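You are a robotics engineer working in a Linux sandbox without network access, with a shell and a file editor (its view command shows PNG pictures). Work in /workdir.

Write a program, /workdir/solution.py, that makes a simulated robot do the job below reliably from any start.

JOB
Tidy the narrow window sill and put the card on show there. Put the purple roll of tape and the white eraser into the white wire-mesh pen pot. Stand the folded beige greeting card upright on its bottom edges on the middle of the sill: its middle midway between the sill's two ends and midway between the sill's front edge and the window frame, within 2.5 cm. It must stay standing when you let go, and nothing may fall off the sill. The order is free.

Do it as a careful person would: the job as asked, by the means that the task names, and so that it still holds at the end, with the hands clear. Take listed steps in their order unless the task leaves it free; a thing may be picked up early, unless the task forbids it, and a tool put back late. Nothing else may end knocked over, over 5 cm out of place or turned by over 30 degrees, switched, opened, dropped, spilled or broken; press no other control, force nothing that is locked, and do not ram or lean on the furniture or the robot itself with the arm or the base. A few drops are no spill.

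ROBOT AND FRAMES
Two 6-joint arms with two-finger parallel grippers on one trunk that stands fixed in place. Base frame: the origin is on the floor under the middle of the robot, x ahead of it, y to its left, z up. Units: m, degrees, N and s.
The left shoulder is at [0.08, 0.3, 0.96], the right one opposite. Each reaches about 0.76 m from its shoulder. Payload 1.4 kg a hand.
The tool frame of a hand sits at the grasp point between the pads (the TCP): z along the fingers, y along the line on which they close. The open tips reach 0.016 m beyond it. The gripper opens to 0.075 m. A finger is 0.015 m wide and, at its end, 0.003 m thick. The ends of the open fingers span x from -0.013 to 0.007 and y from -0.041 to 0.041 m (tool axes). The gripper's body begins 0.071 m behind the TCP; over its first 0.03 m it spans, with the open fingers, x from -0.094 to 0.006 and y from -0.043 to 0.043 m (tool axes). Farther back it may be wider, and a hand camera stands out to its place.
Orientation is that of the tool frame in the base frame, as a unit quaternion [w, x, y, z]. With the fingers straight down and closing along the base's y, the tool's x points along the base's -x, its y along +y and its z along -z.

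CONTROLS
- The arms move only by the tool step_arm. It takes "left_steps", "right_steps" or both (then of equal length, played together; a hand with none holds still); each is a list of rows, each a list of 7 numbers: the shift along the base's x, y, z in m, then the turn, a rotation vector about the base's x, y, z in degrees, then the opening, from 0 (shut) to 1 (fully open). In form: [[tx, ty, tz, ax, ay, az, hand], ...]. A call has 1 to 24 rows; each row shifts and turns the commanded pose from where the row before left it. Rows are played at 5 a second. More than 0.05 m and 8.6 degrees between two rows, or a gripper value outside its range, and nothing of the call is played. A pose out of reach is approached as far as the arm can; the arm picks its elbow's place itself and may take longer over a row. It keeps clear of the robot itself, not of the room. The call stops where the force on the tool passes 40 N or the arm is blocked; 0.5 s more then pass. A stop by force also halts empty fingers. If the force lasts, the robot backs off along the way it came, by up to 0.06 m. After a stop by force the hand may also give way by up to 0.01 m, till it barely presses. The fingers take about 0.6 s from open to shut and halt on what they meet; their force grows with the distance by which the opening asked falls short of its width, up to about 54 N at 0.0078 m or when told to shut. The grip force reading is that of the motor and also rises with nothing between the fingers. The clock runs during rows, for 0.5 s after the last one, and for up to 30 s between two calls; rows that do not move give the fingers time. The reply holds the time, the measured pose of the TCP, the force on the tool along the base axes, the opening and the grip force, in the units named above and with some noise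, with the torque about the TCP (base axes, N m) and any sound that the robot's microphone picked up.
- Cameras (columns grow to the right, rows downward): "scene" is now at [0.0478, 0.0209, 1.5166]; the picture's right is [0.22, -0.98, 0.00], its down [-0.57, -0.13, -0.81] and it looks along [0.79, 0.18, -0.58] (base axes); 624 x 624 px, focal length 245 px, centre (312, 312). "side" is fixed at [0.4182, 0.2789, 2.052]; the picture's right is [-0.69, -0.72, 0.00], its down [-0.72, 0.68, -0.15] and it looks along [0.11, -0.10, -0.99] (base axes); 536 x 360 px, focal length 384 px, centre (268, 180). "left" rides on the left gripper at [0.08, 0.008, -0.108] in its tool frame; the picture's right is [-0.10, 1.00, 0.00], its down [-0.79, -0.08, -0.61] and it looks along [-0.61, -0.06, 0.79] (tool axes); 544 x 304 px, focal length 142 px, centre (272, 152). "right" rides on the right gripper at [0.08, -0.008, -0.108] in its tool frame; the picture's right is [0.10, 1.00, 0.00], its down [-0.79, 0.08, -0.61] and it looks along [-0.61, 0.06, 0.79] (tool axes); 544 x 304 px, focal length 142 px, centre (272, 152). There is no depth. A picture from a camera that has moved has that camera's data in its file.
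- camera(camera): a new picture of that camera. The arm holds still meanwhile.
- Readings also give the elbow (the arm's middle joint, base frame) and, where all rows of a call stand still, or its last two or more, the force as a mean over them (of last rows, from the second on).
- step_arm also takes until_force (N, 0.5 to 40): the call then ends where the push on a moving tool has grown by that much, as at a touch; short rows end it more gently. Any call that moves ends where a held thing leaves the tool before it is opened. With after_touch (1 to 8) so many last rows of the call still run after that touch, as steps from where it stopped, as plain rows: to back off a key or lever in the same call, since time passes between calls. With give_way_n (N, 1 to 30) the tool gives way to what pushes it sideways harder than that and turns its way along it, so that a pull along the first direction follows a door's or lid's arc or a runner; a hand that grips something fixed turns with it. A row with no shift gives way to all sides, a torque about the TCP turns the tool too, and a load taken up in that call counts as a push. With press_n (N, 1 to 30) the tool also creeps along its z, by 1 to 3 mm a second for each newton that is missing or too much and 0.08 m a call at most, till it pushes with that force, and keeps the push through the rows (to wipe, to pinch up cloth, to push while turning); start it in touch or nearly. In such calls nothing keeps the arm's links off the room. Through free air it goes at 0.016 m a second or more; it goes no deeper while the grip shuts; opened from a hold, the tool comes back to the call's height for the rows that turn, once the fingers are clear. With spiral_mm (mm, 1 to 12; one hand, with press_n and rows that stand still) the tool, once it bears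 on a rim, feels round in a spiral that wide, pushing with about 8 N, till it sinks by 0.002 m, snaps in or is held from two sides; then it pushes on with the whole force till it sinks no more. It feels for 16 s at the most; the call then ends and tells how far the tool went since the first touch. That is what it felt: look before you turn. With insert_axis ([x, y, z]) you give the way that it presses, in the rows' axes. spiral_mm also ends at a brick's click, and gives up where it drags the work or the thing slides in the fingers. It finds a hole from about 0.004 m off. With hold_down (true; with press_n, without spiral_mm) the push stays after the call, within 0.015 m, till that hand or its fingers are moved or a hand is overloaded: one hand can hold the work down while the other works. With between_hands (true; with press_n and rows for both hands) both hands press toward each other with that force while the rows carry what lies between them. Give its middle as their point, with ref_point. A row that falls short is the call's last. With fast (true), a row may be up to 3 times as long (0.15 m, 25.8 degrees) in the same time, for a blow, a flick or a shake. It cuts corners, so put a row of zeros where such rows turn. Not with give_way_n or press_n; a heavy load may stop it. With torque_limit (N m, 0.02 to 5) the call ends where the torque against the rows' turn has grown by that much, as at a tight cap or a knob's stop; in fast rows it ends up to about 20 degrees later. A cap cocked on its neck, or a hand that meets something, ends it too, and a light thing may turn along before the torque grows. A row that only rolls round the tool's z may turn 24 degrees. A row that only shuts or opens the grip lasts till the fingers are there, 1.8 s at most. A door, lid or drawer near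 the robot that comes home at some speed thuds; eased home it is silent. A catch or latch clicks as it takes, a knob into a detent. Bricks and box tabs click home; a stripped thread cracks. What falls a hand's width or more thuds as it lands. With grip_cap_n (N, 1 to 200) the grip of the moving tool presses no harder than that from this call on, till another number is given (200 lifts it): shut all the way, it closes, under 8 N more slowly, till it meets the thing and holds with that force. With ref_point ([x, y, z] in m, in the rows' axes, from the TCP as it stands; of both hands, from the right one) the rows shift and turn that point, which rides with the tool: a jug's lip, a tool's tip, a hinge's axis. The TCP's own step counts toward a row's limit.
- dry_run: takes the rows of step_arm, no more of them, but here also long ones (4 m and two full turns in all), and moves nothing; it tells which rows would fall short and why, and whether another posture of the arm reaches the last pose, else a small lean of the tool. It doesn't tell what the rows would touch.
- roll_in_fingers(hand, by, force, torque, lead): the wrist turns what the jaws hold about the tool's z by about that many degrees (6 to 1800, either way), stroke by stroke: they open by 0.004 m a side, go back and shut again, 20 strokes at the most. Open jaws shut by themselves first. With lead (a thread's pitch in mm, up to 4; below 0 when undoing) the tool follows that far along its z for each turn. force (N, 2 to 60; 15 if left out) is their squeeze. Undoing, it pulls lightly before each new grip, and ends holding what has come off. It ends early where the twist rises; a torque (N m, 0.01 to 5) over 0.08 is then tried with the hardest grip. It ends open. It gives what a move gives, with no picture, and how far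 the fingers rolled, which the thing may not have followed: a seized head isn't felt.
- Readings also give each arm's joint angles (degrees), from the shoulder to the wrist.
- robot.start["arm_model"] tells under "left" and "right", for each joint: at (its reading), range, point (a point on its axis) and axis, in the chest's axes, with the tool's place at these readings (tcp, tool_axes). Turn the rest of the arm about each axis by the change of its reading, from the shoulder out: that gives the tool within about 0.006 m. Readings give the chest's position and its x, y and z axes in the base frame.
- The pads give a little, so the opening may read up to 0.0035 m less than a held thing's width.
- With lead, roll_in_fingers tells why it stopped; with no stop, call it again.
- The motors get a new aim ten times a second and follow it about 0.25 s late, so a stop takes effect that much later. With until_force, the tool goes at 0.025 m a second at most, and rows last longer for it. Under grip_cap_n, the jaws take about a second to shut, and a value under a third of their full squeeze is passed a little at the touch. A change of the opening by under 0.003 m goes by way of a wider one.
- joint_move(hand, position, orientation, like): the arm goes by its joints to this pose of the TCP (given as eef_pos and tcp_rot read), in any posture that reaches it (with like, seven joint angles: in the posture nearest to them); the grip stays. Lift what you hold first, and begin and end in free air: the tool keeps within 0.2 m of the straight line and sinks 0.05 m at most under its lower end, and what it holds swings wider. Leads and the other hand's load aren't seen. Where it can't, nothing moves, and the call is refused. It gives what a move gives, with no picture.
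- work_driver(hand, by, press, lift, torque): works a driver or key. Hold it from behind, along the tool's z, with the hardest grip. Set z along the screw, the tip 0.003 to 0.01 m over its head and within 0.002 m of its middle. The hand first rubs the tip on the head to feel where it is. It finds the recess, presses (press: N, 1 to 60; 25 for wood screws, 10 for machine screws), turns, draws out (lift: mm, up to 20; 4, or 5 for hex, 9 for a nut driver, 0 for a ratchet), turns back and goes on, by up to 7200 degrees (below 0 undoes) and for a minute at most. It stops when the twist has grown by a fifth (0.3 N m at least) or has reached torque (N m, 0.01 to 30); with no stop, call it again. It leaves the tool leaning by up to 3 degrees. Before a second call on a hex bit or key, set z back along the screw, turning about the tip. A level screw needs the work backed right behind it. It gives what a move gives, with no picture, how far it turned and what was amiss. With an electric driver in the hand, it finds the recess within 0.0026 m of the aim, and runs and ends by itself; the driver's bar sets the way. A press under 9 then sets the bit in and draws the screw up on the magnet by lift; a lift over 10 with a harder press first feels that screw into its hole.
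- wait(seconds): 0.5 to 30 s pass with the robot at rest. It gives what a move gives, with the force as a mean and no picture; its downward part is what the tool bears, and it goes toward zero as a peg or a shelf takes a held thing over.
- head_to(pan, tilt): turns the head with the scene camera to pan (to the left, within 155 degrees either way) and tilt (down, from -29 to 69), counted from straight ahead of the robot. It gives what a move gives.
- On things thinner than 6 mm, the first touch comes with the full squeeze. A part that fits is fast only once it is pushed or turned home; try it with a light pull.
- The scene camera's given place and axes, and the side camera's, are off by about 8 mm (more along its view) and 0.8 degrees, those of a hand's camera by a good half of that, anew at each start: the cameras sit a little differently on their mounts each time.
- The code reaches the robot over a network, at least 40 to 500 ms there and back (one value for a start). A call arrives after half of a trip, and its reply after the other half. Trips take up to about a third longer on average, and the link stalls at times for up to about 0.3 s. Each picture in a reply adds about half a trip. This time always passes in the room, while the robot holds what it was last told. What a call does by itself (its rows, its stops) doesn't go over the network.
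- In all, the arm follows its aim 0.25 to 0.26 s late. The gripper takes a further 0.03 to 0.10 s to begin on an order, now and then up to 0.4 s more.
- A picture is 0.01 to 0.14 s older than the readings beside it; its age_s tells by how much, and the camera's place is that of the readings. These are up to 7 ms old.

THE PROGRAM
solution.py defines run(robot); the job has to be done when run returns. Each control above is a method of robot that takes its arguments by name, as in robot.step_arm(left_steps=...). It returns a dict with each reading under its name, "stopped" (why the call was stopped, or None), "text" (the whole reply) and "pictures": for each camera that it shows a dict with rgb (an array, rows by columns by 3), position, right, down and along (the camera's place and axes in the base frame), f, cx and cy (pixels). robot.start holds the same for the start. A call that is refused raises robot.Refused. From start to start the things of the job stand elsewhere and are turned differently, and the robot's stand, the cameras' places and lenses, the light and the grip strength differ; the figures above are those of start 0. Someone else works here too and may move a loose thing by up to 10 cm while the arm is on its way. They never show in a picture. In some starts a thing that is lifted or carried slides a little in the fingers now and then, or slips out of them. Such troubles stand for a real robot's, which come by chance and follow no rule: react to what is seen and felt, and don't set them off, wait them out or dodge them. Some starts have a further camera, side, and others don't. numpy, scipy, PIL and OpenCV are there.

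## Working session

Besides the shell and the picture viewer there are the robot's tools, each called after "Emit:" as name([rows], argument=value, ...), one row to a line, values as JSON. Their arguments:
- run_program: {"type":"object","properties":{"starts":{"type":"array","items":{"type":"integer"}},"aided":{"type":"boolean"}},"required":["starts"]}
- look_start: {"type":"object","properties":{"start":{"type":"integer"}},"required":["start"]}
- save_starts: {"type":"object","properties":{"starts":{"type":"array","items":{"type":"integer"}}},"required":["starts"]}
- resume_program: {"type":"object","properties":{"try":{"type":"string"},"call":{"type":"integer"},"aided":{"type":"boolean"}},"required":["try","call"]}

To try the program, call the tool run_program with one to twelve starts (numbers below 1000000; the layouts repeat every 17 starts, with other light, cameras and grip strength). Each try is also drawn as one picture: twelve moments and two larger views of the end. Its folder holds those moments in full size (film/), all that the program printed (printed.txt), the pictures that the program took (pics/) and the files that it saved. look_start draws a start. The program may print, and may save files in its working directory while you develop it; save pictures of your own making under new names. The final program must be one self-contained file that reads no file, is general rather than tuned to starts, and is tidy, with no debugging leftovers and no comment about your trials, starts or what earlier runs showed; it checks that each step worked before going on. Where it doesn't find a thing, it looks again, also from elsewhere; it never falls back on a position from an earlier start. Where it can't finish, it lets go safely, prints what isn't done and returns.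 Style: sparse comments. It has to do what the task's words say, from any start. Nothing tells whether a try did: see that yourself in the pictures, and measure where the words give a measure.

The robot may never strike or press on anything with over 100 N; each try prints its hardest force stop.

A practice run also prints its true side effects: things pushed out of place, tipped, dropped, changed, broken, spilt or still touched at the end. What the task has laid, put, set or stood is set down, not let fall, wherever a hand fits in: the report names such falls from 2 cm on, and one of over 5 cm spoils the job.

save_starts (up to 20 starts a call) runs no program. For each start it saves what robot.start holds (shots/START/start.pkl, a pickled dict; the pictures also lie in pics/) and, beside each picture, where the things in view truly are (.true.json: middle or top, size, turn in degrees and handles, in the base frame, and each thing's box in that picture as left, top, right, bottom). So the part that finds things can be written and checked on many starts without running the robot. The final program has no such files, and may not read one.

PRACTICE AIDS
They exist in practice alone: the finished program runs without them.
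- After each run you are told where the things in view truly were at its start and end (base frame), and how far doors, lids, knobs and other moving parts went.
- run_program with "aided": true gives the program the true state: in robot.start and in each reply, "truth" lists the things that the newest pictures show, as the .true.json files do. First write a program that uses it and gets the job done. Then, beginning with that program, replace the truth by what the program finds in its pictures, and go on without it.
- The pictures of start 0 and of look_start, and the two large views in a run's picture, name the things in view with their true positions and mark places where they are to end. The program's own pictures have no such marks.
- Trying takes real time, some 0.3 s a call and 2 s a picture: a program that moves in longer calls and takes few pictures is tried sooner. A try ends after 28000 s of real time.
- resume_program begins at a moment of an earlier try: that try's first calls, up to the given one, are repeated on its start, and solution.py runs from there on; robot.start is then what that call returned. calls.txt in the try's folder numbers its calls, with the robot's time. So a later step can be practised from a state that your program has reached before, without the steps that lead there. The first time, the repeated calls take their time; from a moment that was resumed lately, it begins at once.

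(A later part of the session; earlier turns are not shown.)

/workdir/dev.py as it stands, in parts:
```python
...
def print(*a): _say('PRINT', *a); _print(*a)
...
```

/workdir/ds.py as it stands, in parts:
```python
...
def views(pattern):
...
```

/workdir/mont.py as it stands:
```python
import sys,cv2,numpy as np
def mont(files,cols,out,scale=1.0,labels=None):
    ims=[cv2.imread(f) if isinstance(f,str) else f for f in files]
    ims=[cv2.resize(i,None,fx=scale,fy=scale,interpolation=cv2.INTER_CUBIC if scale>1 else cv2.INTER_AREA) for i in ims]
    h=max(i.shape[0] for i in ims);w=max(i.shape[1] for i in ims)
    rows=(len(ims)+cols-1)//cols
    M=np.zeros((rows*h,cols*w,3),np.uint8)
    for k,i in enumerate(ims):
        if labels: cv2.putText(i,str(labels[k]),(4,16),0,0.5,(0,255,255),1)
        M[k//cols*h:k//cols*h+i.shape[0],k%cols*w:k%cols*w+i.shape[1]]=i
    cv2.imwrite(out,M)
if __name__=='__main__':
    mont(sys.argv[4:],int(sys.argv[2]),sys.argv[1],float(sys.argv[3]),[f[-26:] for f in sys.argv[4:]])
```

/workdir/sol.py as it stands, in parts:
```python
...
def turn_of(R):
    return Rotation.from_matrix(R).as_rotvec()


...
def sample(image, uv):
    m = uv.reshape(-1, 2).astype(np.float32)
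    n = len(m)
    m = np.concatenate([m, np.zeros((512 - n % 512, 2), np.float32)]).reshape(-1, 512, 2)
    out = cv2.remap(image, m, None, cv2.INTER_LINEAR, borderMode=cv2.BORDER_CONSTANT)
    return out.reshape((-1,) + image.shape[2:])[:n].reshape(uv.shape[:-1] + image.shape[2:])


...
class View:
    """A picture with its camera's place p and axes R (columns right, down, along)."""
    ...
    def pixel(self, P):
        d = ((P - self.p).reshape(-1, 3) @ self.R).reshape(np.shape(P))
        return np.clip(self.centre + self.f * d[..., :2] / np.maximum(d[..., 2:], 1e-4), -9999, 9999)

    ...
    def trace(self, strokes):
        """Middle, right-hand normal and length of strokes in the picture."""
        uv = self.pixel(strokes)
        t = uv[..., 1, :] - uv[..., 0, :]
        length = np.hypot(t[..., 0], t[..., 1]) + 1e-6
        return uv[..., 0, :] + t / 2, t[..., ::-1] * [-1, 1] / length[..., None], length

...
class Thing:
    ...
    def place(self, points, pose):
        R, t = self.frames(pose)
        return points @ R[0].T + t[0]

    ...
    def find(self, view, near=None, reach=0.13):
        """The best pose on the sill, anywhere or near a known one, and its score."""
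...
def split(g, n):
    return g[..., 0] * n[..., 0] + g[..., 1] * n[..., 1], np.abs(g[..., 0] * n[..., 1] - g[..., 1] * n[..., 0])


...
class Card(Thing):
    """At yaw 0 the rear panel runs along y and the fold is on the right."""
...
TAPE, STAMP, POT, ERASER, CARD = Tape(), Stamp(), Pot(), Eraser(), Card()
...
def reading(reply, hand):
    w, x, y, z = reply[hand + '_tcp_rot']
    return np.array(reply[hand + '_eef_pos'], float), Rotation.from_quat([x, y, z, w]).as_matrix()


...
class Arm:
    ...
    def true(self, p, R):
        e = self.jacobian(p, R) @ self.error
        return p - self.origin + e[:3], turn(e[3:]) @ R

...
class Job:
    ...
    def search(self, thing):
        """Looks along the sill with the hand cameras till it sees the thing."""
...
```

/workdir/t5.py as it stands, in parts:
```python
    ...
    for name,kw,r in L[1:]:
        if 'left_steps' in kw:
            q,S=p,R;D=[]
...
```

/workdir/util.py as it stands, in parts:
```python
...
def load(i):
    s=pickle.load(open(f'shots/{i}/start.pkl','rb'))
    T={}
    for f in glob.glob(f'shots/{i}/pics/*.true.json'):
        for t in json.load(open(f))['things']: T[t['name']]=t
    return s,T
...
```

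Emit:
run_program(starts=[3,4,7,10,12,13,16,17,18,19,22,23], aided=true)

```text
start 3: the program ran to its end; ended at 137 s after 88 calls; force stops 0; side effects: none; picture: runs/007_start3/film.png
truly, at the start (base frame, m): washi tape roll middle [0.559, 0.003, 0.96], turned -5.0 degrees; pen pot middle [0.591, 0.338, 0.999], turned -22.0 degrees; eraser middle [0.594, 0.217, 0.956], turned 139.0 degrees; greeting card middle [0.567, -0.171, 1.024], turned 90.0 degrees; window sill top [0.55, 0.05, 0.95], turned -90.0 degrees; rubber stamp middle [0.55, 0.509, 0.989], turned 90.0 degrees
truly, at the end (base frame, m): washi tape roll middle [0.592, 0.34, 0.964], turned -7.0 degrees; pen pot middle [0.591, 0.338, 0.999], turned -22.0 degrees; eraser middle [0.592, 0.343, 0.98], turned 167.0 degrees; greeting card middle [0.547, 0.05, 1.024], turned 90.0 degrees; window sill top [0.55, 0.05, 0.95], turned -90.0 degrees; rubber stamp middle [0.55, 0.509, 0.989], turned 90.0 degrees
truly, parts that move: window handle turns from 0 (shut) to 90 (open) degrees: 0 at the start, 0 to 0 on the way, 0 at the end
the fingers missed the eraser
not done: []

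start 4: the program ran to its end; ended at 118 s after 64 calls; force stops 0; side effects: none; picture: runs/007_start4/film.png
truly, at the start (base frame, m): washi tape roll middle [0.498, -0.022, 0.96], turned -74.0 degrees; pen pot middle [0.484, 0.235, 0.999], turned -176.0 degrees; eraser middle [0.51, 0.074, 0.956], turned -173.0 degrees; greeting card middle [0.521, -0.26, 1.024], turned 90.0 degrees; window sill top [0.5, 0.0, 0.95], turned -90.0 degrees; rubber stamp middle [0.5, 0.36, 0.989], turned 90.0 degrees
truly, at the end (base frame, m): washi tape roll middle [0.479, 0.236, 0.964], turned -71.0 degrees; pen pot middle [0.484, 0.235, 0.999], turned -176.0 degrees; eraser middle [0.47, 0.232, 0.984], turned -157.0 degrees; greeting card middle [0.502, 0.002, 1.024], turned 91.0 degrees; window sill top [0.5, 0.0, 0.95], turned -90.0 degrees; rubber stamp middle [0.5, 0.36, 0.989], turned 90.0 degrees
truly, parts that move: window handle turns from 0 (shut) to 90 (open) degrees: 0 at the start, 0 to 0 on the way, 0 at the end
not done: []

start 7: the program ran to its end; ended at 87 s after 57 calls; force stops 0; side effects: none; picture: runs/007_start7/film.png
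truly, at the start (base frame, m): washi tape roll middle [0.489, 0.203, 0.96], turned 114.0 degrees; pen pot middle [0.53, 0.408, 0.999], turned 2.0 degrees; eraser middle [0.541, 0.257, 0.956], turned -88.0 degrees; greeting card middle [0.489, -0.215, 1.024], turned 90.0 degrees; window sill top [0.5, 0.05, 0.95], turned -90.0 degrees; rubber stamp middle [0.5, 0.597, 0.989], turned 90.0 degrees
truly, at the end (base frame, m): washi tape roll middle [0.53, 0.408, 0.964], turned 114.0 degrees; pen pot middle [0.53, 0.408, 0.999], turned 2.0 degrees; eraser middle [0.53, 0.407, 0.98], turned -91.0 degrees; greeting card middle [0.496, 0.053, 1.024], turned 91.0 degrees; window sill top [0.5, 0.05, 0.95], turned -90.0 degrees; rubber stamp middle [0.5, 0.597, 0.989], turned 90.0 degrees
truly, parts that move: window handle turns from 0 (shut) to 90 (open) degrees: 0 at the start, 0 to 0 on the way, 0 at the end
not done: []

start 10: the program ran to its end; ended at 116 s after 69 calls; force stops 0; side effects: none; picture: runs/007_start10/film.png
truly, at the start (base frame, m): washi tape roll middle [0.498, 0.217, 0.96], turned -152.0 degrees; pen pot middle [0.497, 0.529, 0.999], turned -153.0 degrees; eraser middle [0.478, 0.43, 0.956], turned -119.0 degrees; greeting card middle [0.468, -0.108, 1.024], turned 90.0 degrees; window sill top [0.5, 0.1, 0.95], turned -90.0 degrees
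truly, at the end (base frame, m): washi tape roll middle [0.5, 0.531, 0.964], turned -144.0 degrees; pen pot middle [0.497, 0.529, 0.999], turned -153.0 degrees; eraser middle [0.501, 0.531, 0.98], turned -174.0 degrees; greeting card middle [0.498, 0.104, 1.024], turned 91.0 degrees; window sill top [0.5, 0.1, 0.95], turned -90.0 degrees; rubber stamp middle [0.5, 0.697, 0.989], turned 90.0 degrees
truly, parts that move: window handle turns from 0 (shut) to 90 (open) degrees: 0 at the start, 0 to 0 on the way, 0 at the end
not done: []

start 12: the program ran to its end; ended at 105 s after 64 calls; force stops 0; side effects: none; picture: runs/007_start12/film.png
truly, at the start (base frame, m): washi tape roll middle [0.52, 0.108, 0.96], turned -155.0 degrees; pen pot middle [0.576, 0.35, 0.999], turned -127.0 degrees; eraser middle [0.536, 0.243, 0.956], turned -118.0 degrees; greeting card middle [0.571, -0.141, 1.024], turned 90.0 degrees; window sill top [0.55, 0.0, 0.95], turned -90.0 degrees; rubber stamp middle [0.55, 0.542, 0.989], turned 90.0 degrees
truly, at the end (base frame, m): washi tape roll middle [0.578, 0.355, 0.964], turned -145.0 degrees; pen pot middle [0.575, 0.35, 0.999], turned -127.0 degrees; eraser middle [0.569, 0.349, 0.983], turned 34.0 degrees; greeting card middle [0.549, 0.0, 1.024], turned 91.0 degrees; window sill top [0.55, 0.0, 0.95], turned -90.0 degrees; rubber stamp middle [0.55, 0.542, 0.989], turned 90.0 degrees
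truly, parts that move: window handle turns from 0 (shut) to 90 (open) degrees: 0 at the start, 0 to 0 on the way, 0 at the end
not done: []

start 13: the program ran to its end; ended at 111 s after 67 calls; force stops 0; side effects: none; picture: runs/007_start13/film.png
truly, at the start (base frame, m): washi tape roll middle [0.571, 0.143, 0.96], turned -92.0 degrees; pen pot middle [0.557, 0.383, 0.999], turned -67.0 degrees; eraser middle [0.574, 0.206, 0.956], turned -166.0 degrees; greeting card middle [0.559, -0.224, 1.024], turned 90.0 degrees; window sill top [0.55, 0.05, 0.95], turned -90.0 degrees; rubber stamp middle [0.55, 0.548, 0.989], turned 90.0 degrees
truly, at the end (base frame, m): washi tape roll middle [0.555, 0.384, 0.964], turned -112.0 degrees; pen pot middle [0.557, 0.383, 0.999], turned -66.0 degrees; eraser middle [0.555, 0.378, 0.98], turned 178.0 degrees; greeting card middle [0.551, 0.049, 1.024], turned 90.0 degrees; window sill top [0.55, 0.05, 0.95], turned -90.0 degrees; rubber stamp middle [0.55, 0.548, 0.989], turned 90.0 degrees
truly, parts that move: window handle turns from 0 (shut) to 90 (open) degrees: 0 at the start, 0 to 0 on the way, 0 at the end
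not done: []

start 16: the program ran to its end; ended at 170 s after 109 calls; force stops 0; side effects: none; picture: runs/007_start16/film.png
truly, at the start (base frame, m): washi tape roll middle [0.575, 0.085, 0.96], turned -127.0 degrees; pen pot middle [0.581, 0.432, 0.999], turned 35.0 degrees; eraser middle [0.602, 0.285, 0.956], turned 101.0 degrees; greeting card middle [0.603, -0.078, 1.024], turned 90.0 degrees; window sill top [0.6, 0.1, 0.95], turned -90.0 degrees; rubber stamp middle [0.6, 0.554, 0.989], turned 90.0 degrees
truly, at the end (base frame, m): washi tape roll middle [0.579, 0.432, 0.964], turned -127.0 degrees; pen pot middle [0.581, 0.432, 0.999], turned 36.0 degrees; eraser middle [0.58, 0.435, 0.98], turned 94.0 degrees; greeting card middle [0.604, 0.102, 1.024], turned 91.0 degrees; window sill top [0.6, 0.1, 0.95], turned -90.0 degrees; rubber stamp middle [0.6, 0.554, 0.989], turned 90.0 degrees
truly, parts that move: window handle turns from 0 (shut) to 90 (open) degrees: 0 at the start, 0 to 0 on the way, 0 at the end
not done: []

start 17: the program ran to its end; ended at 110 s after 63 calls; force stops 0; side effects: none; picture: runs/007_start17/film.png
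truly, at the start (base frame, m): washi tape roll middle [0.638, 0.103, 0.96], turned 34.0 degrees; pen pot middle [0.58, 0.496, 0.999], turned 178.0 degrees; eraser middle [0.648, 0.334, 0.956], turned -178.0 degrees; greeting card middle [0.628, -0.104, 1.024], turned 90.0 degrees; window sill top [0.6, 0.05, 0.95], turned -90.0 degrees; rubber stamp middle [0.6, 0.629, 0.989], turned 90.0 degrees
truly, at the end (base frame, m): washi tape roll middle [0.582, 0.499, 0.964], turned 33.0 degrees; pen pot middle [0.58, 0.496, 0.999], turned 178.0 degrees; eraser middle [0.579, 0.498, 0.985], turned -163.0 degrees; greeting card middle [0.602, 0.048, 1.024], turned 90.0 degrees; window sill top [0.6, 0.05, 0.95], turned -90.0 degrees; rubber stamp middle [0.6, 0.629, 0.989], turned 90.0 degrees
truly, parts that move: window handle turns from 0 (shut) to 90 (open) degrees: 0 at the start, 0 to 0 on the way, 0 at the end
not done: []

start 18: the program ran to its end; ended at 107 s after 67 calls; force stops 0; side effects: none; picture: runs/007_start18/film.png
truly, at the start (base frame, m): washi tape roll middle [0.594, 0.036, 0.96], turned 81.0 degrees; pen pot middle [0.572, 0.345, 0.999], turned -133.0 degrees; eraser middle [0.574, 0.187, 0.956], turned -118.0 degrees; greeting card middle [0.518, -0.148, 1.024], turned 90.0 degrees; window sill top [0.55, 0.05, 0.95], turned -90.0 degrees; rubber stamp middle [0.55, 0.488, 0.989], turned 90.0 degrees
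truly, at the end (base frame, m): washi tape roll middle [0.561, 0.343, 0.964], turned 92.0 degrees; pen pot middle [0.572, 0.345, 0.999], turned -133.0 degrees; eraser middle [0.569, 0.345, 0.98], turned 180.0 degrees; greeting card middle [0.553, 0.05, 1.024], turned 91.0 degrees; window sill top [0.55, 0.05, 0.95], turned -90.0 degrees; rubber stamp middle [0.55, 0.488, 0.989], turned 90.0 degrees
truly, parts that move: window handle turns from 0 (shut) to 90 (open) degrees: 0 at the start, 0 to 0 on the way, 0 at the end
not done: []

start 19: the program ran to its end; ended at 106 s after 70 calls; force stops 0; side effects: none; picture: runs/007_start19/film.png
truly, at the start (base frame, m): washi tape roll middle [0.574, 0.05, 0.96], turned -12.0 degrees; pen pot middle [0.559, 0.389, 0.999], turned 174.0 degrees; eraser middle [0.579, 0.135, 0.956], turned -18.0 degrees; greeting card middle [0.562, -0.241, 1.024], turned 90.0 degrees; window sill top [0.55, 0.05, 0.95], turned -90.0 degrees; rubber stamp middle [0.55, 0.501, 0.989], turned 90.0 degrees
truly, at the end (base frame, m): washi tape roll middle [0.555, 0.39, 0.964], turned -12.0 degrees; pen pot middle [0.559, 0.389, 0.999], turned 174.0 degrees; eraser middle [0.562, 0.39, 0.98], turned 2.0 degrees; greeting card middle [0.548, 0.05, 1.024], turned 91.0 degrees; window sill top [0.55, 0.05, 0.95], turned -90.0 degrees; rubber stamp middle [0.55, 0.501, 0.989], turned 90.0 degrees
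truly, parts that move: window handle turns from 0 (shut) to 90 (open) degrees: 0 at the start, 0 to 0 on the way, 0 at the end
not done: []

start 22: the program ran to its end; ended at 128 s after 68 calls; force stops 0; side effects: none; picture: runs/007_start22/film.png
truly, at the start (base frame, m): washi tape roll middle [0.542, 0.166, 0.96], turned -50.0 degrees; pen pot middle [0.563, 0.511, 0.999], turned -165.0 degrees; eraser middle [0.607, 0.306, 0.956], turned 124.0 degrees; greeting card middle [0.532, 0.022, 1.024], turned 90.0 degrees; window sill top [0.55, 0.1, 0.95], turned -90.0 degrees; rubber stamp middle [0.55, 0.661, 0.989], turned 90.0 degrees
truly, at the end (base frame, m): washi tape roll middle [0.566, 0.512, 0.964], turned -50.0 degrees; pen pot middle [0.563, 0.511, 0.999], turned -165.0 degrees; eraser middle [0.56, 0.513, 0.98], turned 179.0 degrees; greeting card middle [0.556, 0.096, 1.024], turned 91.0 degrees; window sill top [0.55, 0.1, 0.95], turned -90.0 degrees; rubber stamp middle [0.55, 0.661, 0.989], turned 90.0 degrees
truly, parts that move: window handle turns from 0 (shut) to 90 (open) degrees: 0 at the start, 0 to 0 on the way, 0 at the end
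not done: []

start 23: the program ran to its end; ended at 104 s after 66 calls; force stops 0; side effects: none; picture: runs/007_start23/film.png
truly, at the start (base frame, m): washi tape roll middle [0.614, 0.164, 0.96], turned 105.0 degrees; pen pot middle [0.594, 0.352, 0.999], turned 137.0 degrees; eraser middle [0.533, 0.249, 0.956], turned -176.0 degrees; greeting card middle [0.568, -0.159, 1.024], turned 90.0 degrees; window sill top [0.55, 0.0, 0.95], turned -90.0 degrees; rubber stamp middle [0.55, 0.544, 0.989], turned 90.0 degrees
truly, at the end (base frame, m): washi tape roll middle [0.592, 0.353, 0.964], turned 106.0 degrees; pen pot middle [0.594, 0.352, 0.999], turned 137.0 degrees; eraser middle [0.594, 0.354, 0.98], turned -179.0 degrees; greeting card middle [0.548, 0.003, 1.024], turned 91.0 degrees; window sill top [0.55, 0.0, 0.95], turned -90.0 degrees; rubber stamp middle [0.55, 0.544, 0.989], turned 90.0 degrees
truly, parts that move: window handle turns from 0 (shut) to 90 (open) degrees: 0 at the start, 0 to 0 on the way, 0 at the end
not done: []
```

```bash
cd /workdir && cat > tr.py <<'E'
# tr.py PATTERN : troubles seen in the traces
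import glob,sys,re,numpy as np
for f in sorted(glob.glob(f'runs/{sys.argv[1]}*/trace.txt'),key=lambda f:int(re.findall(r'start(\d+)',f)[0])):
    out=[];last=None;base=None
    for l in open(f):
        n=l.split(']')[0][1:].split()[0]
        m=re.search(r'TRUE (.*?) \((.*?)\) -> \((.*?)\)',l)
        if m:
            a,b=(np.array(x.split(),float) for x in m.groups()[1:])
            placed=last==m[1].split()[-1]
            if not placed: out.append(f'{n}:{m[1].split()[-1]}({m[2]})>({m[3]})')
            else: last=None
        m=re.search(r'grasp (\w+)',l)
        if m: th={'tape':'roll'}.get(m[1],m[1])
        m=re.search(r'inhand\((.*?)\)',l)
        if m:
            v=np.array(m[1].split(),float)
            if last is None: base=v
            if np.abs(v-base).max()>4.5: out.append(f'{n}:slide {th} {(v-base).astype(int)}');base=v
            last=th
        if ('PRINT' in l and 'not done: []' not in l) or 'STOPPED' in l: out.append(f'{n}:'+l.split(' ',3)[3].strip()[:90])
    if out: print(f[5:-10].replace('start',''),' | '.join(out))
E
python tr.py 007
```

```text
007_3 39:eraser(44 167 6)>(47 165 6) | 44:eraser(47 165 6)>(53 171 6) | 45:eraser(53 171 6)>(49 158 6) | 46:eraser(49 158 6)>(24 160 6) | 46:the fingers missed the eraser | 57:slide eraser [ 1 -5 -2] | 61:slide eraser [-1  6  2] | 81:slide card [-5  0  1]
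007_4 38:roll(-17 235 14)>(-21 236 14)
007_7 44:card(-11 -265 74)>(-8 -264 74)
007_10 20:slide roll [-3  0  6] | 21:slide roll [-1 -1 -9] | 23:slide roll [ 4 -1  6] | 37:slide eraser [ 4  0 17] | 38:slide eraser [ -3  -3 -17]
007_12 33:slide eraser [ 3 -7  0] | 37:roll(25 351 14)>(28 355 14) | 48:card(21 -141 74)>(24 -138 74)
007_13 15:roll(21 93 10)>(22 90 10)
007_16 52:card(3 -178 74)>(8 -175 75) | 76:card(-8 16 74)>(-3 19 74) | 95:card(-11 22 74)>(-8 24 74)
007_17 18:slide roll [6 1 1] | 22:slide roll [-5  1 -3] | 39:roll(-21 447 14)>(-18 449 14) | 49:card(28 -154 74)>(31 -152 75)
007_18 30:eraser(24 137 6)>(9 88 6) | 39:eraser(9 88 6)>(11 91 6) | 54:card(-32 -198 74)>(-29 -197 74)
007_19 18:slide roll [5 0 0] | 56:card(12 -291 74)>(12 -291 79) | 59:slide card [5 0 3]
007_22 20:slide roll [ 0  5 -1] | 40:slide eraser [ 4  4 11] | 42:slide eraser [ -4   1 -17]
007_23 16:roll(64 164 10)>(64 161 10)
```

```bash
cd /workdir && sed -n '/^\[33 /,/^\[50 /p' runs/007_start3/trace.txt | grep -v "locate" | cut -c1-190; echo; sed -n '/^\[34 /,/^\[42 /p' runs/007_start10/trace.txt | grep -v "locate" | cut -c1-190;  echo; sed -n '/^\[56 /,$p' runs/007_start16/trace.txt | grep "find card\|TRUE\|fingers\|locate (25 25 25" | cut -c1-190
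```

```text
[33 52] move l (29 178 59)(-28 40)(40) miss (-0.1 0.1 3.4) (0.1 0.1) 
[34 53] move l (29 178 59)(-28 40)(40) miss (-0.1 -0.4 -3.6) (0.0 -0.2) 
[35 54] move l (29 178 59)(-28 40)(40) miss (-0.6 -0.4 -3.6) (0.0 -0.4) 
[36 54] look left (28 179 55)(-28 40)(40) eye z 83
[36 54]   find pen pot (44 298)(0) 0.21 LOW err(3 10)(0)
[36 54]   find eraser (47 176)(-30) 0.45  err(3 9)(11)
[36 54] grasp eraser (43 177 16)(-18 40)(40) room 12
[37 57] move l (28 179 55)(-28 40)(40) (30 181 59)(-18 40)(40) miss (-0.1 0.1 -0.1) (-0.1 0.0) 
[38 58] move l (43 177 24)(-18 40)(40) miss (1.1 1.9 5.6) (0.1 0.5) 
[39 59] TRUE eraser (44 167 6) -> (47 165 6) yaw 139.0 {'tilt': 0, 'foot_top_z': [0.95, 0.962]}
[39 59] move l (43 177 24)(-18 40)(40) miss (3.7 -0.1 5.0) (0.0 1.1) 
[40 60] move l (43 177 24)(-18 40)(40) miss (3.8 -0.3 4.5) (-0.0 1.2) 
[41 61] move l (43 177 24)(-18 40)(40) miss (3.5 -0.3 3.9) (0.1 1.1) 
[42 62] move l (43 177 24)(-18 40)(40) miss (3.1 -0.7 4.2) (0.0 0.9) 
[43 64] move l (43 177 16)(-18 40)(40) miss (4.1 -0.7 11.3) (-0.0 1.7) 
[44 67] TRUE eraser (47 165 6) -> (53 171 6) yaw 139.0 {'tilt': 0, 'foot_top_z': [0.95, 0.962]}
[44 67] fingers 0 w 0.0 45.6 (48 174 28)(-18 42)(0)
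[45 68] TRUE eraser (53 171 6) -> (49 158 6) yaw 139.0 {'tilt': 0, 'foot_top_z': [0.95, 0.962]}
[45 68] fingers 40 w 39.9 0.0 (49 174 27)(-18 43)(40)
[46 70] TRUE eraser (49 158 6) -> (24 160 6) yaw 138.0 {'tilt': 0, 'foot_top_z': [0.95, 0.962]}
[46 70] move l (30 181 59)(-18 40)(40) miss (-14.5 0.2 -21.1) (-0.2 -4.6) 
[46 70] PRINT the fingers missed the eraser
[46 70] grasp eraser (43 177 16)(-18 40)(40) room 12
[47 71] move l (16 181 38)(-18 35)(40) (19 184 66)(-18 40)(40) miss (0.2 0.4 -0.4) (0.1 0.1) 
[48 71] look left (19 185 65)(-18 40)(40) eye z 92
[48 71]   find pen pot (44 290)(0) 0.21 LOW err(3 2)(0)
[48 71]   find eraser (24 164)(-42) 0.57  err(0 4)(0)
[48 71] grasp eraser (21 166 16)(-42 35)(40) room 14
[49 74] move l (19 185 65)(-18 40)(40) (2 183 66)(-42 35)(40) miss (0.1 -0.6 0.2) (0.1 0.2) 

[34 54] move l (-22 327 16)(60 35)(40) miss (1.4 0.1 1.3) (-0.1 0.3) 
[35 57] fingers 0 w 21.0 21.1 (-23 328 17)(60 35)(0)
[36 58] move l (-22 327 28)(60 35)(40) miss (0.7 -0.8 -0.3) (-0.3 -0.0) w 21.0 inhand(-1 1 -2)
[37 63] move l (-22 326 138)(0 40)(34) (-8 429 138)(0 40)(34) miss (-0.9 -1.5 -8.1) (0.5 -2.1) w 21.0 inhand(3 1 15)
[38 64] move l (-8 429 138)(0 40)(34) miss (1.2 1.4 -0.2) (-0.0 0.5) w 21.0 inhand(-0 -2 -2)
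[39 64] look left (-7 430 138)(-0 41)(21) eye z 165
[39 64]   find pen pot (-3 429)(0) 0.38  err(-0 0)(0)
[40 66] move l (-8 429 138)(8 40)(34) miss (1.6 -1.2 6.0) (-0.2 0.8) w 21.0 inhand(-1 2 -1)
[41 67] move l (-8 429 138)(8 40)(34) miss (-1.9 -0.1 -0.7) (-0.2 -0.5) w 21.0 inhand(0 -0 -1)
[42 68] move l (-8 429 124)(8 40)(34) miss (1.0 0.1 -0.6) (0.2 0.1) w 21.0 inhand(-0 2 -1)

[59 91] TRUE greeting card (8 -175 75) -> (-8 16 74) yaw 91.0 {'tilt': 0, 'foot_top_z': [0.95, 1.098], 'handles': [[0.62, 0.117, 1.09]]}
[59 91] fingers 16 w 16.3 0.1 (-18 23 102)(-58 65)(16)
[60 93] fingers 32 w 32.5 0.2 (-19 23 102)(-58 65)(32)
[65 102]   locate (25 25 25) 3.0 shift (-0 -0 -0) (-0.7 0.3 -0.4) sd (0.8 1.0 2.2) q 7.8
[65 102]   find card (-8 17)(-2) 1.13  err(0 1)(-3)
[68 109]   find card (-8 17)(-2) 0.95  err(-0 1)(-3)
[70 111]   find card (8 -1)(-2) 1.06  err(16 -17)(-3)
[72 113]   find card (7 0)(-2) 0.97  err(15 -16)(-3)
[74 115]   find card (9 -2)(-2) 0.94  err(17 -18)(-3)
[76 120] TRUE greeting card (-8 16 74) -> (-3 19 74) yaw 89.0 {'tilt': 1, 'foot_top_z': [0.949, 1.099], 'handles': [[0.624, 0.118, 1.09]]}
[76 120] fingers 0 w 0.2 58.0 (-10 21 106)(-60 65)(0)
[77 121] fingers 0 w 0.2 57.9 (-10 21 106)(-60 65)(0)
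[82 127] TRUE greeting card (-3 19 74) -> (-11 22 74) yaw 91.0 {'tilt': 0, 'foot_top_z': [0.95, 1.098], 'handles': [[0.617, 0.123, 1.09]]}
[82 127] fingers 16 w 16.1 0.1 (-18 23 105)(-58 65)(16)
[83 128] fingers 32 w 32.1 0.0 (-19 23 104)(-58 65)(32)
[88 136]   locate (25 25 25) 3.0 shift (-0 -0 -0) (-0.7 0.3 -0.4) sd (0.8 1.0 2.2) q 7.8
[88 136]   find card (-14 22)(2) 1.13  err(-3 -0)(1)
[91 144]   find card (-10 26)(2) 1.07  err(1 4)(1)
[93 146]   find card (-9 22)(2) 1.07  err(2 0)(1)
[95 151] TRUE greeting card (-11 22 74) -> (-8 24 74) yaw 93.0 {'tilt': 1, 'foot_top_z': [0.949, 1.099], 'handles': [[0.619, 0.125, 1.09]]}
[95 151] fingers 0 w 0.2 57.8 (-28 43 107)(-56 65)(0)
[96 152] fingers 0 w 0.2 58.1 (-28 43 107)(-56 66)(0)
[103 160] TRUE greeting card (-8 24 74) -> (4 2 74) yaw 91.0 {'tilt': 0, 'foot_top_z': [0.95, 1.098], 'handles': [[0.631, 0.102, 1.09]]}
[103 160] fingers 16 w 16.1 0.0 (-16 22 108)(-58 66)(16)
[104 161] fingers 32 w 32.1 0.0 (-16 22 108)(-58 66)(32)
[109 169]   locate (25 25 25) 3.0 shift (-0 -0 -0) (-0.7 0.4 -0.4) sd (0.8 1.0 2.2) q 7.8
[109 169]   find card (4 3)(-1) 1.17  err(-0 1)(-2)
```

```bash
cd /workdir && python show.py -2 007_start16:70,93 007_start3:36,48 && python - <<'E'
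import pickle
for run,ns in (('007_start10',(19,20,21,22,23,24,36,37,38)),('007_start22',(39,40,42,43))):
    L=pickle.load(open(f'runs/{run}/log.pkl','rb'))['log']
    for n in ns:
        r=L[n][2]
        if 'left_joint angles' in r:
            t=[t for t in r['truth'] if t['name'] in('eraser','washi tape roll')]
            print(run,n,r['left_joint angles'],r['left_eef_pos'],r['left_force'],[(x['centre'],x['tilt']) for x in t if x['centre'][2]>.99])
E
```

```text
007_start10 19 [-16.4, 20.8, 0.0, 85.7, 38.0, 79.2, -11.1] [0.5166, 0.4106, 0.9748] [-1.6, -1.5, -0.4] []
007_start10 20 [-32.5, 40.7, 0.0, 29.0, 78.3, 69.6, -24.3] [0.4975, 0.5297, 1.0801] [0.0, -1.0, 1.6] [([0.498, 0.537, 1.086], 4)]
007_start10 21 [-32.7, 37.2, 0.0, 35.9, 75.0, 68.8, -24.9] [0.4933, 0.527, 1.0774] [4.7, 1.4, 2.0] [([0.493, 0.533, 1.075], 3)]
007_start10 23 [-30.4, 35.4, 0.0, 37.9, 72.3, 75.6, -17.1] [0.4974, 0.5232, 1.0823] [1.4, 0.3, -0.5] [([0.497, 0.531, 1.083], 3)]
007_start10 24 [-30.6, 31.5, 0.0, 48.6, 65.2, 75.4, -16.6] [0.4965, 0.5239, 1.0667] [10.8, 5.8, 5.7] [([0.497, 0.531, 1.067], 3)]
007_start10 36 [-10.7, 23.5, 0.0, 79.9, 55.5, 115.4, 45.0] [0.4784, 0.4234, 0.9712] [-1.1, 0.0, -1.4] []
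007_start10 37 [-31.4, 41.1, 0.0, 29.1, 79.9, 70.7, -23.6] [0.4953, 0.521, 1.0734] [-2.7, -2.1, -1.4] [([0.499, 0.529, 1.085], 5)]
007_start10 38 [-31.7, 37.5, 0.0, 34.7, 75.1, 70.0, -24.1] [0.4974, 0.5238, 1.0805] [1.7, 0.9, -1.6] [([0.498, 0.529, 1.076], 5)]
007_start22 39 [-12.5, 24.8, 0.0, 83.1, 31.2, 80.0, -11.0] [0.5588, 0.3892, 0.9728] [6.2, 0.9, 1.9] []
007_start22 40 [-27.9, 42.6, 0.0, 28.6, 70.3, 69.1, -21.5] [0.5452, 0.5068, 1.0804] [-5.1, -5.5, -3.0] [([0.565, 0.511, 1.088], 1)]
007_start22 42 [-28.3, 41.4, 0.0, 30.9, 68.9, 68.6, -22.1] [0.5441, 0.5091, 1.0819] [5.9, 1.7, 2.7] [([0.561, 0.512, 1.077], 1)]
007_start22 43 [-28.1, 41.7, 0.0, 31.1, 69.1, 69.2, -22.0] [0.5437, 0.509, 1.0764] [6.8, 4.3, 4.1] [([0.56, 0.513, 1.071], 1)]
```

View /workdir/v/a.png

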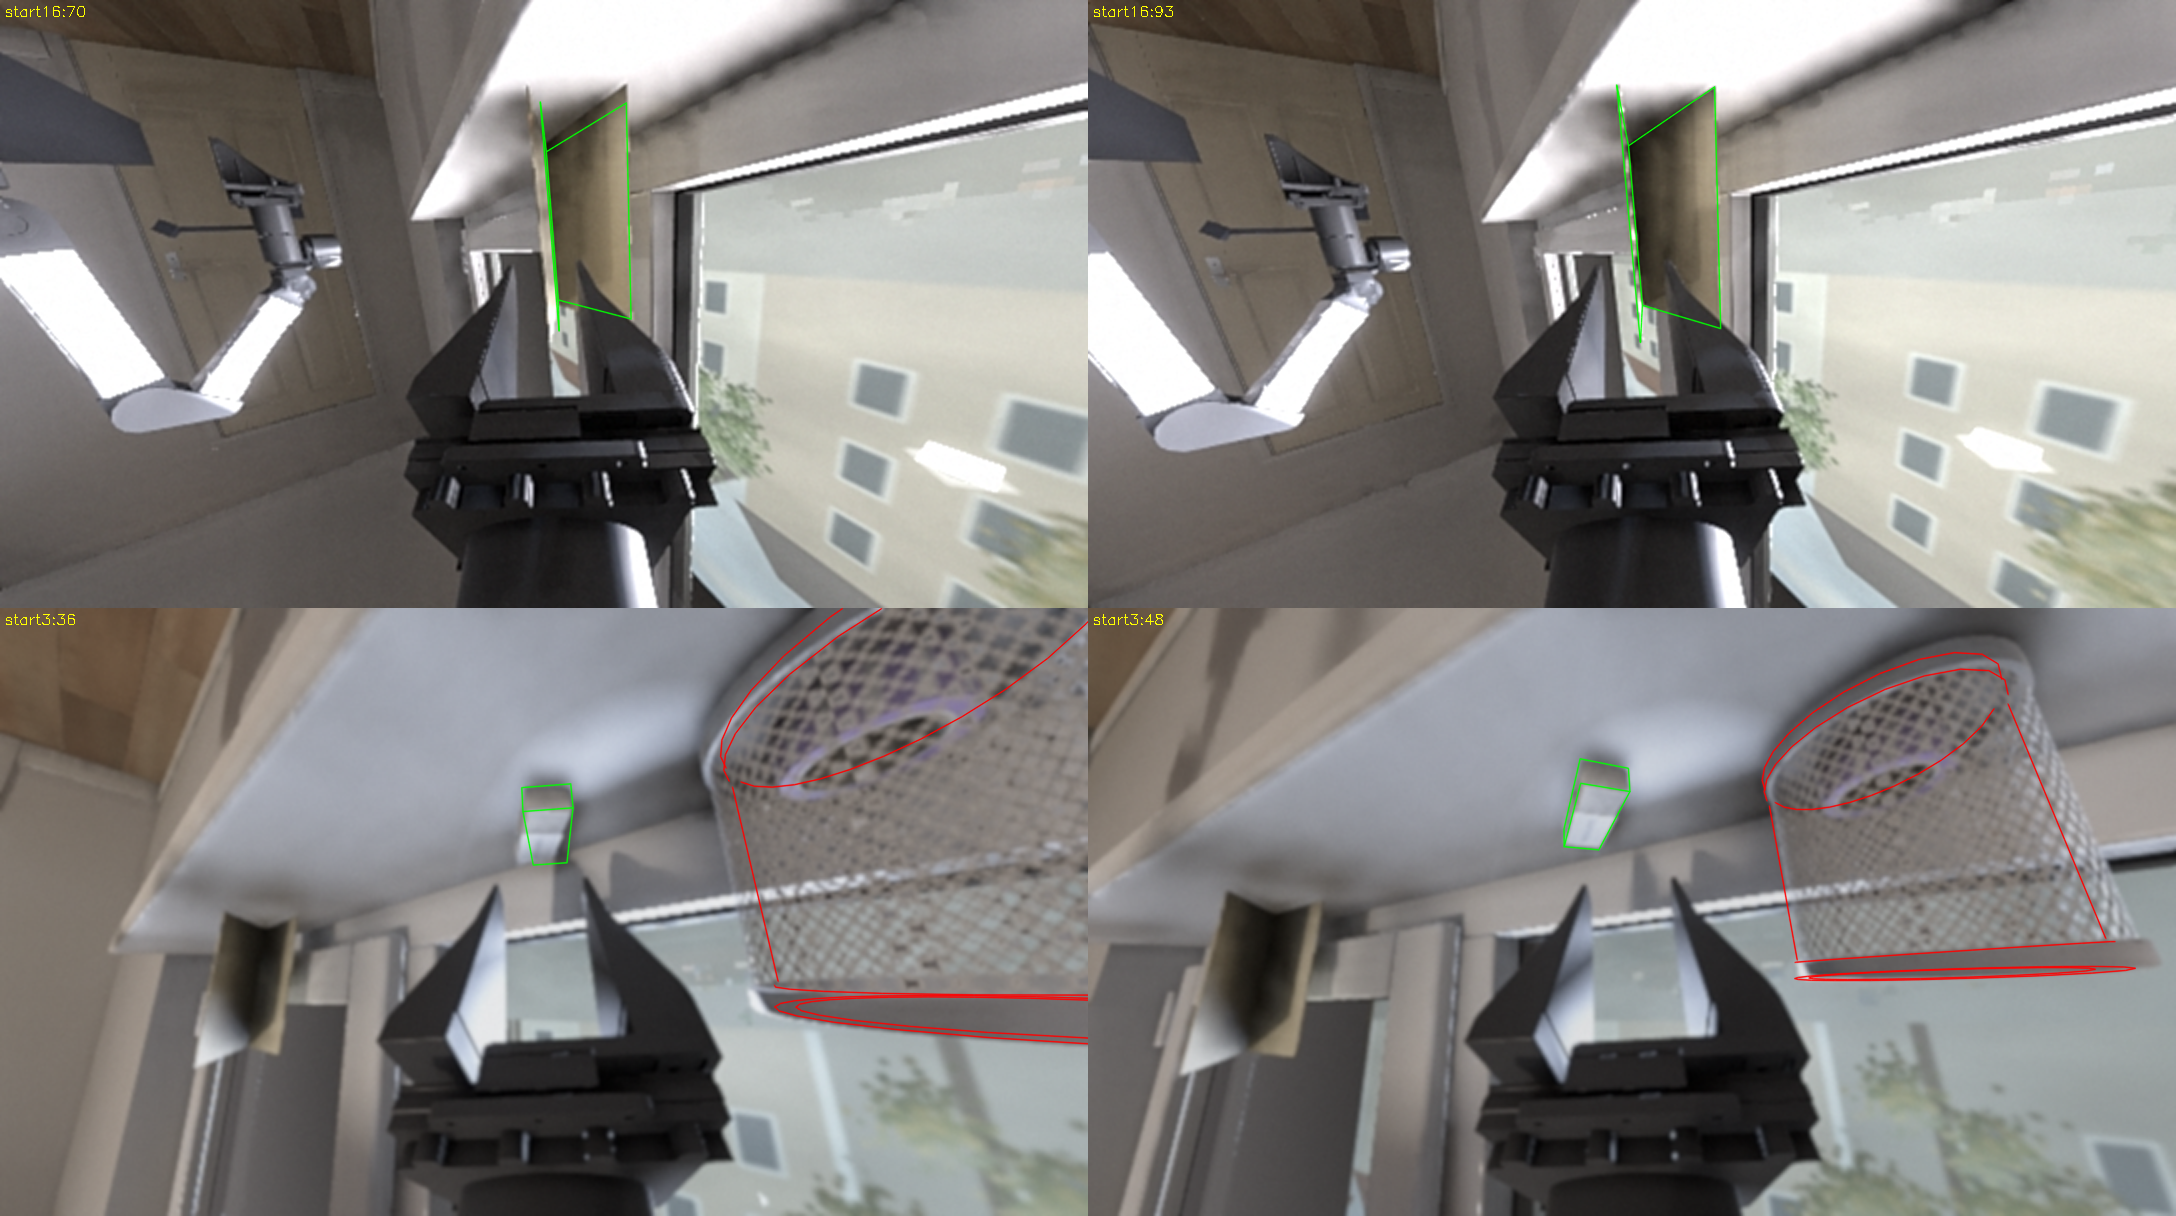

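```bash
cd /workdir && cat > t1.py <<'E'
from util import *
from sol import *
rows=[]
for f in sorted(glob.glob('runs/00[67]*/log.pkl')):
    L=pickle.load(open(f,'rb'))['log'];s=L[0][2];m={}
    for h in('left','right'):
        p,R=reading(s,h);V=View(s['pictures'][h]);m[h]=((V.p-p)@R,R.T@V.R)
    for n,(name,kw,r) in enumerate(L):
        if name=='step_arm': last=r
        if name=='camera' and kw['camera']!='scene':
            h=kw['camera'];p,R=reading(last,h);pic=r['pictures'][h]
            Rc=np.c_[pic['right'],pic['down'],pic['along']]
            rows.append((np.array(pic['position'])-p-R@m[h][0],np.degrees(turn_of(Rc@(R@m[h][1]).T)),f[5:-8],n,last[h+'_joint angles'][3]))
D=np.array([r[0] for r in rows])*1000
print(len(D),np.percentile(np.abs(D),[50,90,99,100],axis=0).round(1))
for r in sorted(rows,key=lambda r:-np.abs(r[0]).max())[:8]:print((r[0]*1000).round(1),r[1].round(1),*r[2:])
print(L[n][2].keys() if name=='camera' else [x[2].keys() for x in L if x[0]=='camera'][0])
E
python t1.py
```

```text
304 [[0.6 0.3 0.3]
 [1.2 1.  1. ]
 [2.1 1.6 1.7]
 [2.7 1.7 3.8]]
[-0.5 -0.8 -3.8] [-0.4  0.7  0.1] 007_start22 47 26.6
[-2.7  1.2 -0.6] [ 0.2 -0.   0.2] 007_start16 80 69.1
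[-0.1 -0.   2.3] [ 0.2 -0.5  0.1] 007_start22 41 28.6
[-2.3  0.3  0. ] [ 0.   0.1 -0. ] 007_start19 61 98.0
[-2.2  0.5 -0.1] [0.1 0.  0.3] 006_start2 69 97.0
[-2.1  0.5  0.4] [ 0.  -0.1  0.1] 006_start2 57 67.1
[-2.1  0.2 -0.1] [ 0.   0.  -0.1] 007_start10 32 74.0
[ 0.6 -0.6 -2. ] [0.  0.1 0.1] 006_start9 43 70.9
dict_keys(['stopped', 'text', 'taken', 'truth', 'pictures'])
```

```bash
cd /workdir && cat > t1.py <<'E'
from util import *
from sol import *
import re
rows=[]
for f in sorted(glob.glob('runs/007*/log.pkl')):
    L=pickle.load(open(f,'rb'))['log'];base=None;prev=None
    for l in open(f.replace('log.pkl','trace.txt')):
        m=re.match(r'\[(\d+) .*move l.*inhand\((.*)\)',l)
        if m:
            n=int(m[1]);v=np.array(m[2].split(),float);r=L[n][2];J=np.array(r['left_joint angles'])
            if base is None:base=v
            else: rows.append((J[3],f[9:-8],n,len(L[n][1]['left_steps']),J[[1,3,4]],(J-prev)[[1,3,4]].round(1),v-base,r['left_grip_width']))
            prev=J
        elif 'fingers' in l: base=None
for r in sorted(rows,key=lambda r:r[0]):
    if r[0]<42 and abs(r[5][1])>3 or abs(r[6][2])>4:print(*r[1:])
E
python t1.py
```

```text
start22 40 14 [42.6 28.6 70.3] [ 17.8 -54.5  39.1] [ 4.  4. 11.] 0.0212
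start10 20 13 [40.7 29.  78.3] [ 19.9 -56.7  40.3] [-3.  0.  6.] 0.0408
start10 37 19 [41.1 29.1 79.9] [ 17.6 -50.8  24.4] [ 4.  0. 17.] 0.021
start22 42 1 [41.4 30.9 68.9] [-1.2  2.3 -1.4] [ 0.  5. -6.] 0.0212
start22 43 1 [41.7 31.1 69.1] [0.3 0.2 0.2] [ 0.  6. -6.] 0.0212
start17 37 3 [40.4 32.1 61.4] [ 3.  -7.6  6.5] [-1.  2. -2.] 0.0211
start10 38 1 [37.5 34.7 75.1] [-3.6  5.6 -4.8] [ 1. -3.  0.] 0.021
start10 21 1 [37.2 35.9 75. ] [-3.5  6.9 -3.3] [-4. -1. -3.] 0.0408
start17 18 14 [38.3 38.  55.7] [  6.6 -33.6  28.8] [6. 1. 1.] 0.0406
start16 17 14 [36.8 38.5 60.6] [  1.7 -24.3  23.3] [0. 1. 1.] 0.0409
start17 35 14 [37.4 39.7 54.9] [  6.2 -35.1  30.8] [ 2. -2. -1.] 0.0211
start10 40 2 [33.9 40.  70.8] [-3.6  5.3 -4.3] [0. 1. 1.] 0.021
start22 18 13 [37.9 40.1 57.9] [ 15.2 -47.9  35.6] [ 0.  4. -1.] 0.041
start3 22 17 [36.3 40.4 59.7] [  5.  -31.6  24.4] [ 2. -1.  1.] 0.0409
start23 37 13 [35.1 40.8 59.8] [  7.5 -32.3   9.4] [ 0. -1.  0.] 0.0214
start12 33 19 [33.5 40.9 63.6] [ -1.6 -19.   -4.3] [ 3. -7.  0.] 0.0209
start22 44 4 [37.2 43.8 61.1] [-4.5 12.7 -8. ] [ 1.  6. -5.] 0.0212
```

```bash
cd /workdir && cat > t1.py <<'E'
from ds import *
rng=np.random.default_rng(0);rows=[]
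mode=sys.argv[1]
if mode=='free': Card.yaws_near=lambda s,y:y+np.radians([-4,0,4])
for V in views('00[67]*'):
    if V.cam=='scene' or CARD not in V.true: continue
    x=V.true[CARD];d=V.p[:2]-x[:2]
    if np.linalg.norm(d)>.36 or sample(V.free,V.pixel(CARD.place(CARD.hull,x))).mean()<.55: continue
    y,s=CARD.find(V,x+rng.normal(0,1,3)*[.002,.002,.035],.04)
    if y is None: continue
    e=y-x;rows.append([np.degrees(np.arctan2(d[1],-d[0])),np.linalg.norm(d)*1000,V.p[2]*1000,e[0]*1000,e[1]*1000,np.degrees(e[2]),s])
R=np.array(rows);np.set_printoptions(precision=1)
for lo,hi in((0,35),(35,50),(50,62),(62,90)):
    for z in (0,1):
        m=(R[:,0]>lo)&(R[:,0]<=hi)&((R[:,2]>130)==z)
        if m.any():print(mode,lo,hi,'high' if z else 'low',m.sum(),'dist',R[m,1].mean().round(),'mean',R[m,3:6].mean(0),'sd',R[m,3:6].std(0),'max',np.abs(R[m,3:6]).max(0),'%.2f'%R[m,6].min())
E
python t1.py fixed > /tmp/o1 & python t1.py free > /tmp/o2; wait; cat /tmp/o1 /tmp/o2; grep -h "find card" runs/00[67]*/trace.txt | grep -B0 "^\[4 " | sed 's/.*err//' | tr '\n' ' '
```

```text
fixed 0 35 low 2 dist 233.0 mean [-4.6  3.4  1.5] sd [0.4 1.4 2. ] max [5.  4.8 3.5] 0.96
fixed 35 50 low 16 dist 238.0 mean [-0.7  2.4  0.4] sd [2.  2.1 1.7] max [3.7 6.2 3.5] 0.81
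fixed 35 50 high 3 dist 315.0 mean [-1.4  2.   0.2] sd [1.5 0.7 2.4] max [3.5 2.7 3.7] 0.92
fixed 50 62 low 59 dist 233.0 mean [ 3.3 -2.2  0.1] sd [4.  6.  1.8] max [21.5 25.2  4. ] 0.88
fixed 62 90 low 3 dist 202.0 mean [-0.3  1.3 -2.1] sd [0.4 1.1 1. ] max [0.7 2.7 3. ] 0.78
free 0 35 low 2 dist 233.0 mean [-4.2  2.6 -0.3] sd [0.7 0.6 0.5] max [5.  3.3 0.8] 0.99
free 35 50 low 16 dist 238.0 mean [-1.2  2.1 -0.9] sd [2.1 1.8 0.6] max [5.5 6.  2.7] 1.01
free 35 50 high 3 dist 315.0 mean [-2.2  1.9 -0.8] sd [1.6 0.9 0.3] max [3.7 3.  1.2] 0.98
free 50 62 low 59 dist 233.0 mean [ 3.3 -2.1 -0.4] sd [3.2 5.  1.3] max [14. 17.  4.] 0.96
free 62 90 low 3 dist 202.0 mean [-0.4  1.9 -0.3] sd [0.7 0.6 0.1] max [1.  2.8 0.3] 0.96
(2 -1)(-1) -- (1 -1)(-1) -- (-5 -5)(-1) -- (-4 0)(-1) -- (-3 0)(-1) -- (0 -1)(1) -- (-0 1)(-0) -- (-4 -0)(-0) -- (-4 1)(-0) -- (-0 -0)(-1) -- (-4 -20)(0) -- (-0 -1)(-1) -- (-0 -1)(-0) -- (-0 0)(0) -- (-3 -1)(-1) -- (-1 0)(0) -- (2 -2)(-1) -- (-0 -0)(-1) -- (1 -2)(0) -- (-4 0)(0) -- (-3 -0)(-1) -- (0 -1)(1) -- (-5 2)(-1) -- (0 -1)(-1) 
```

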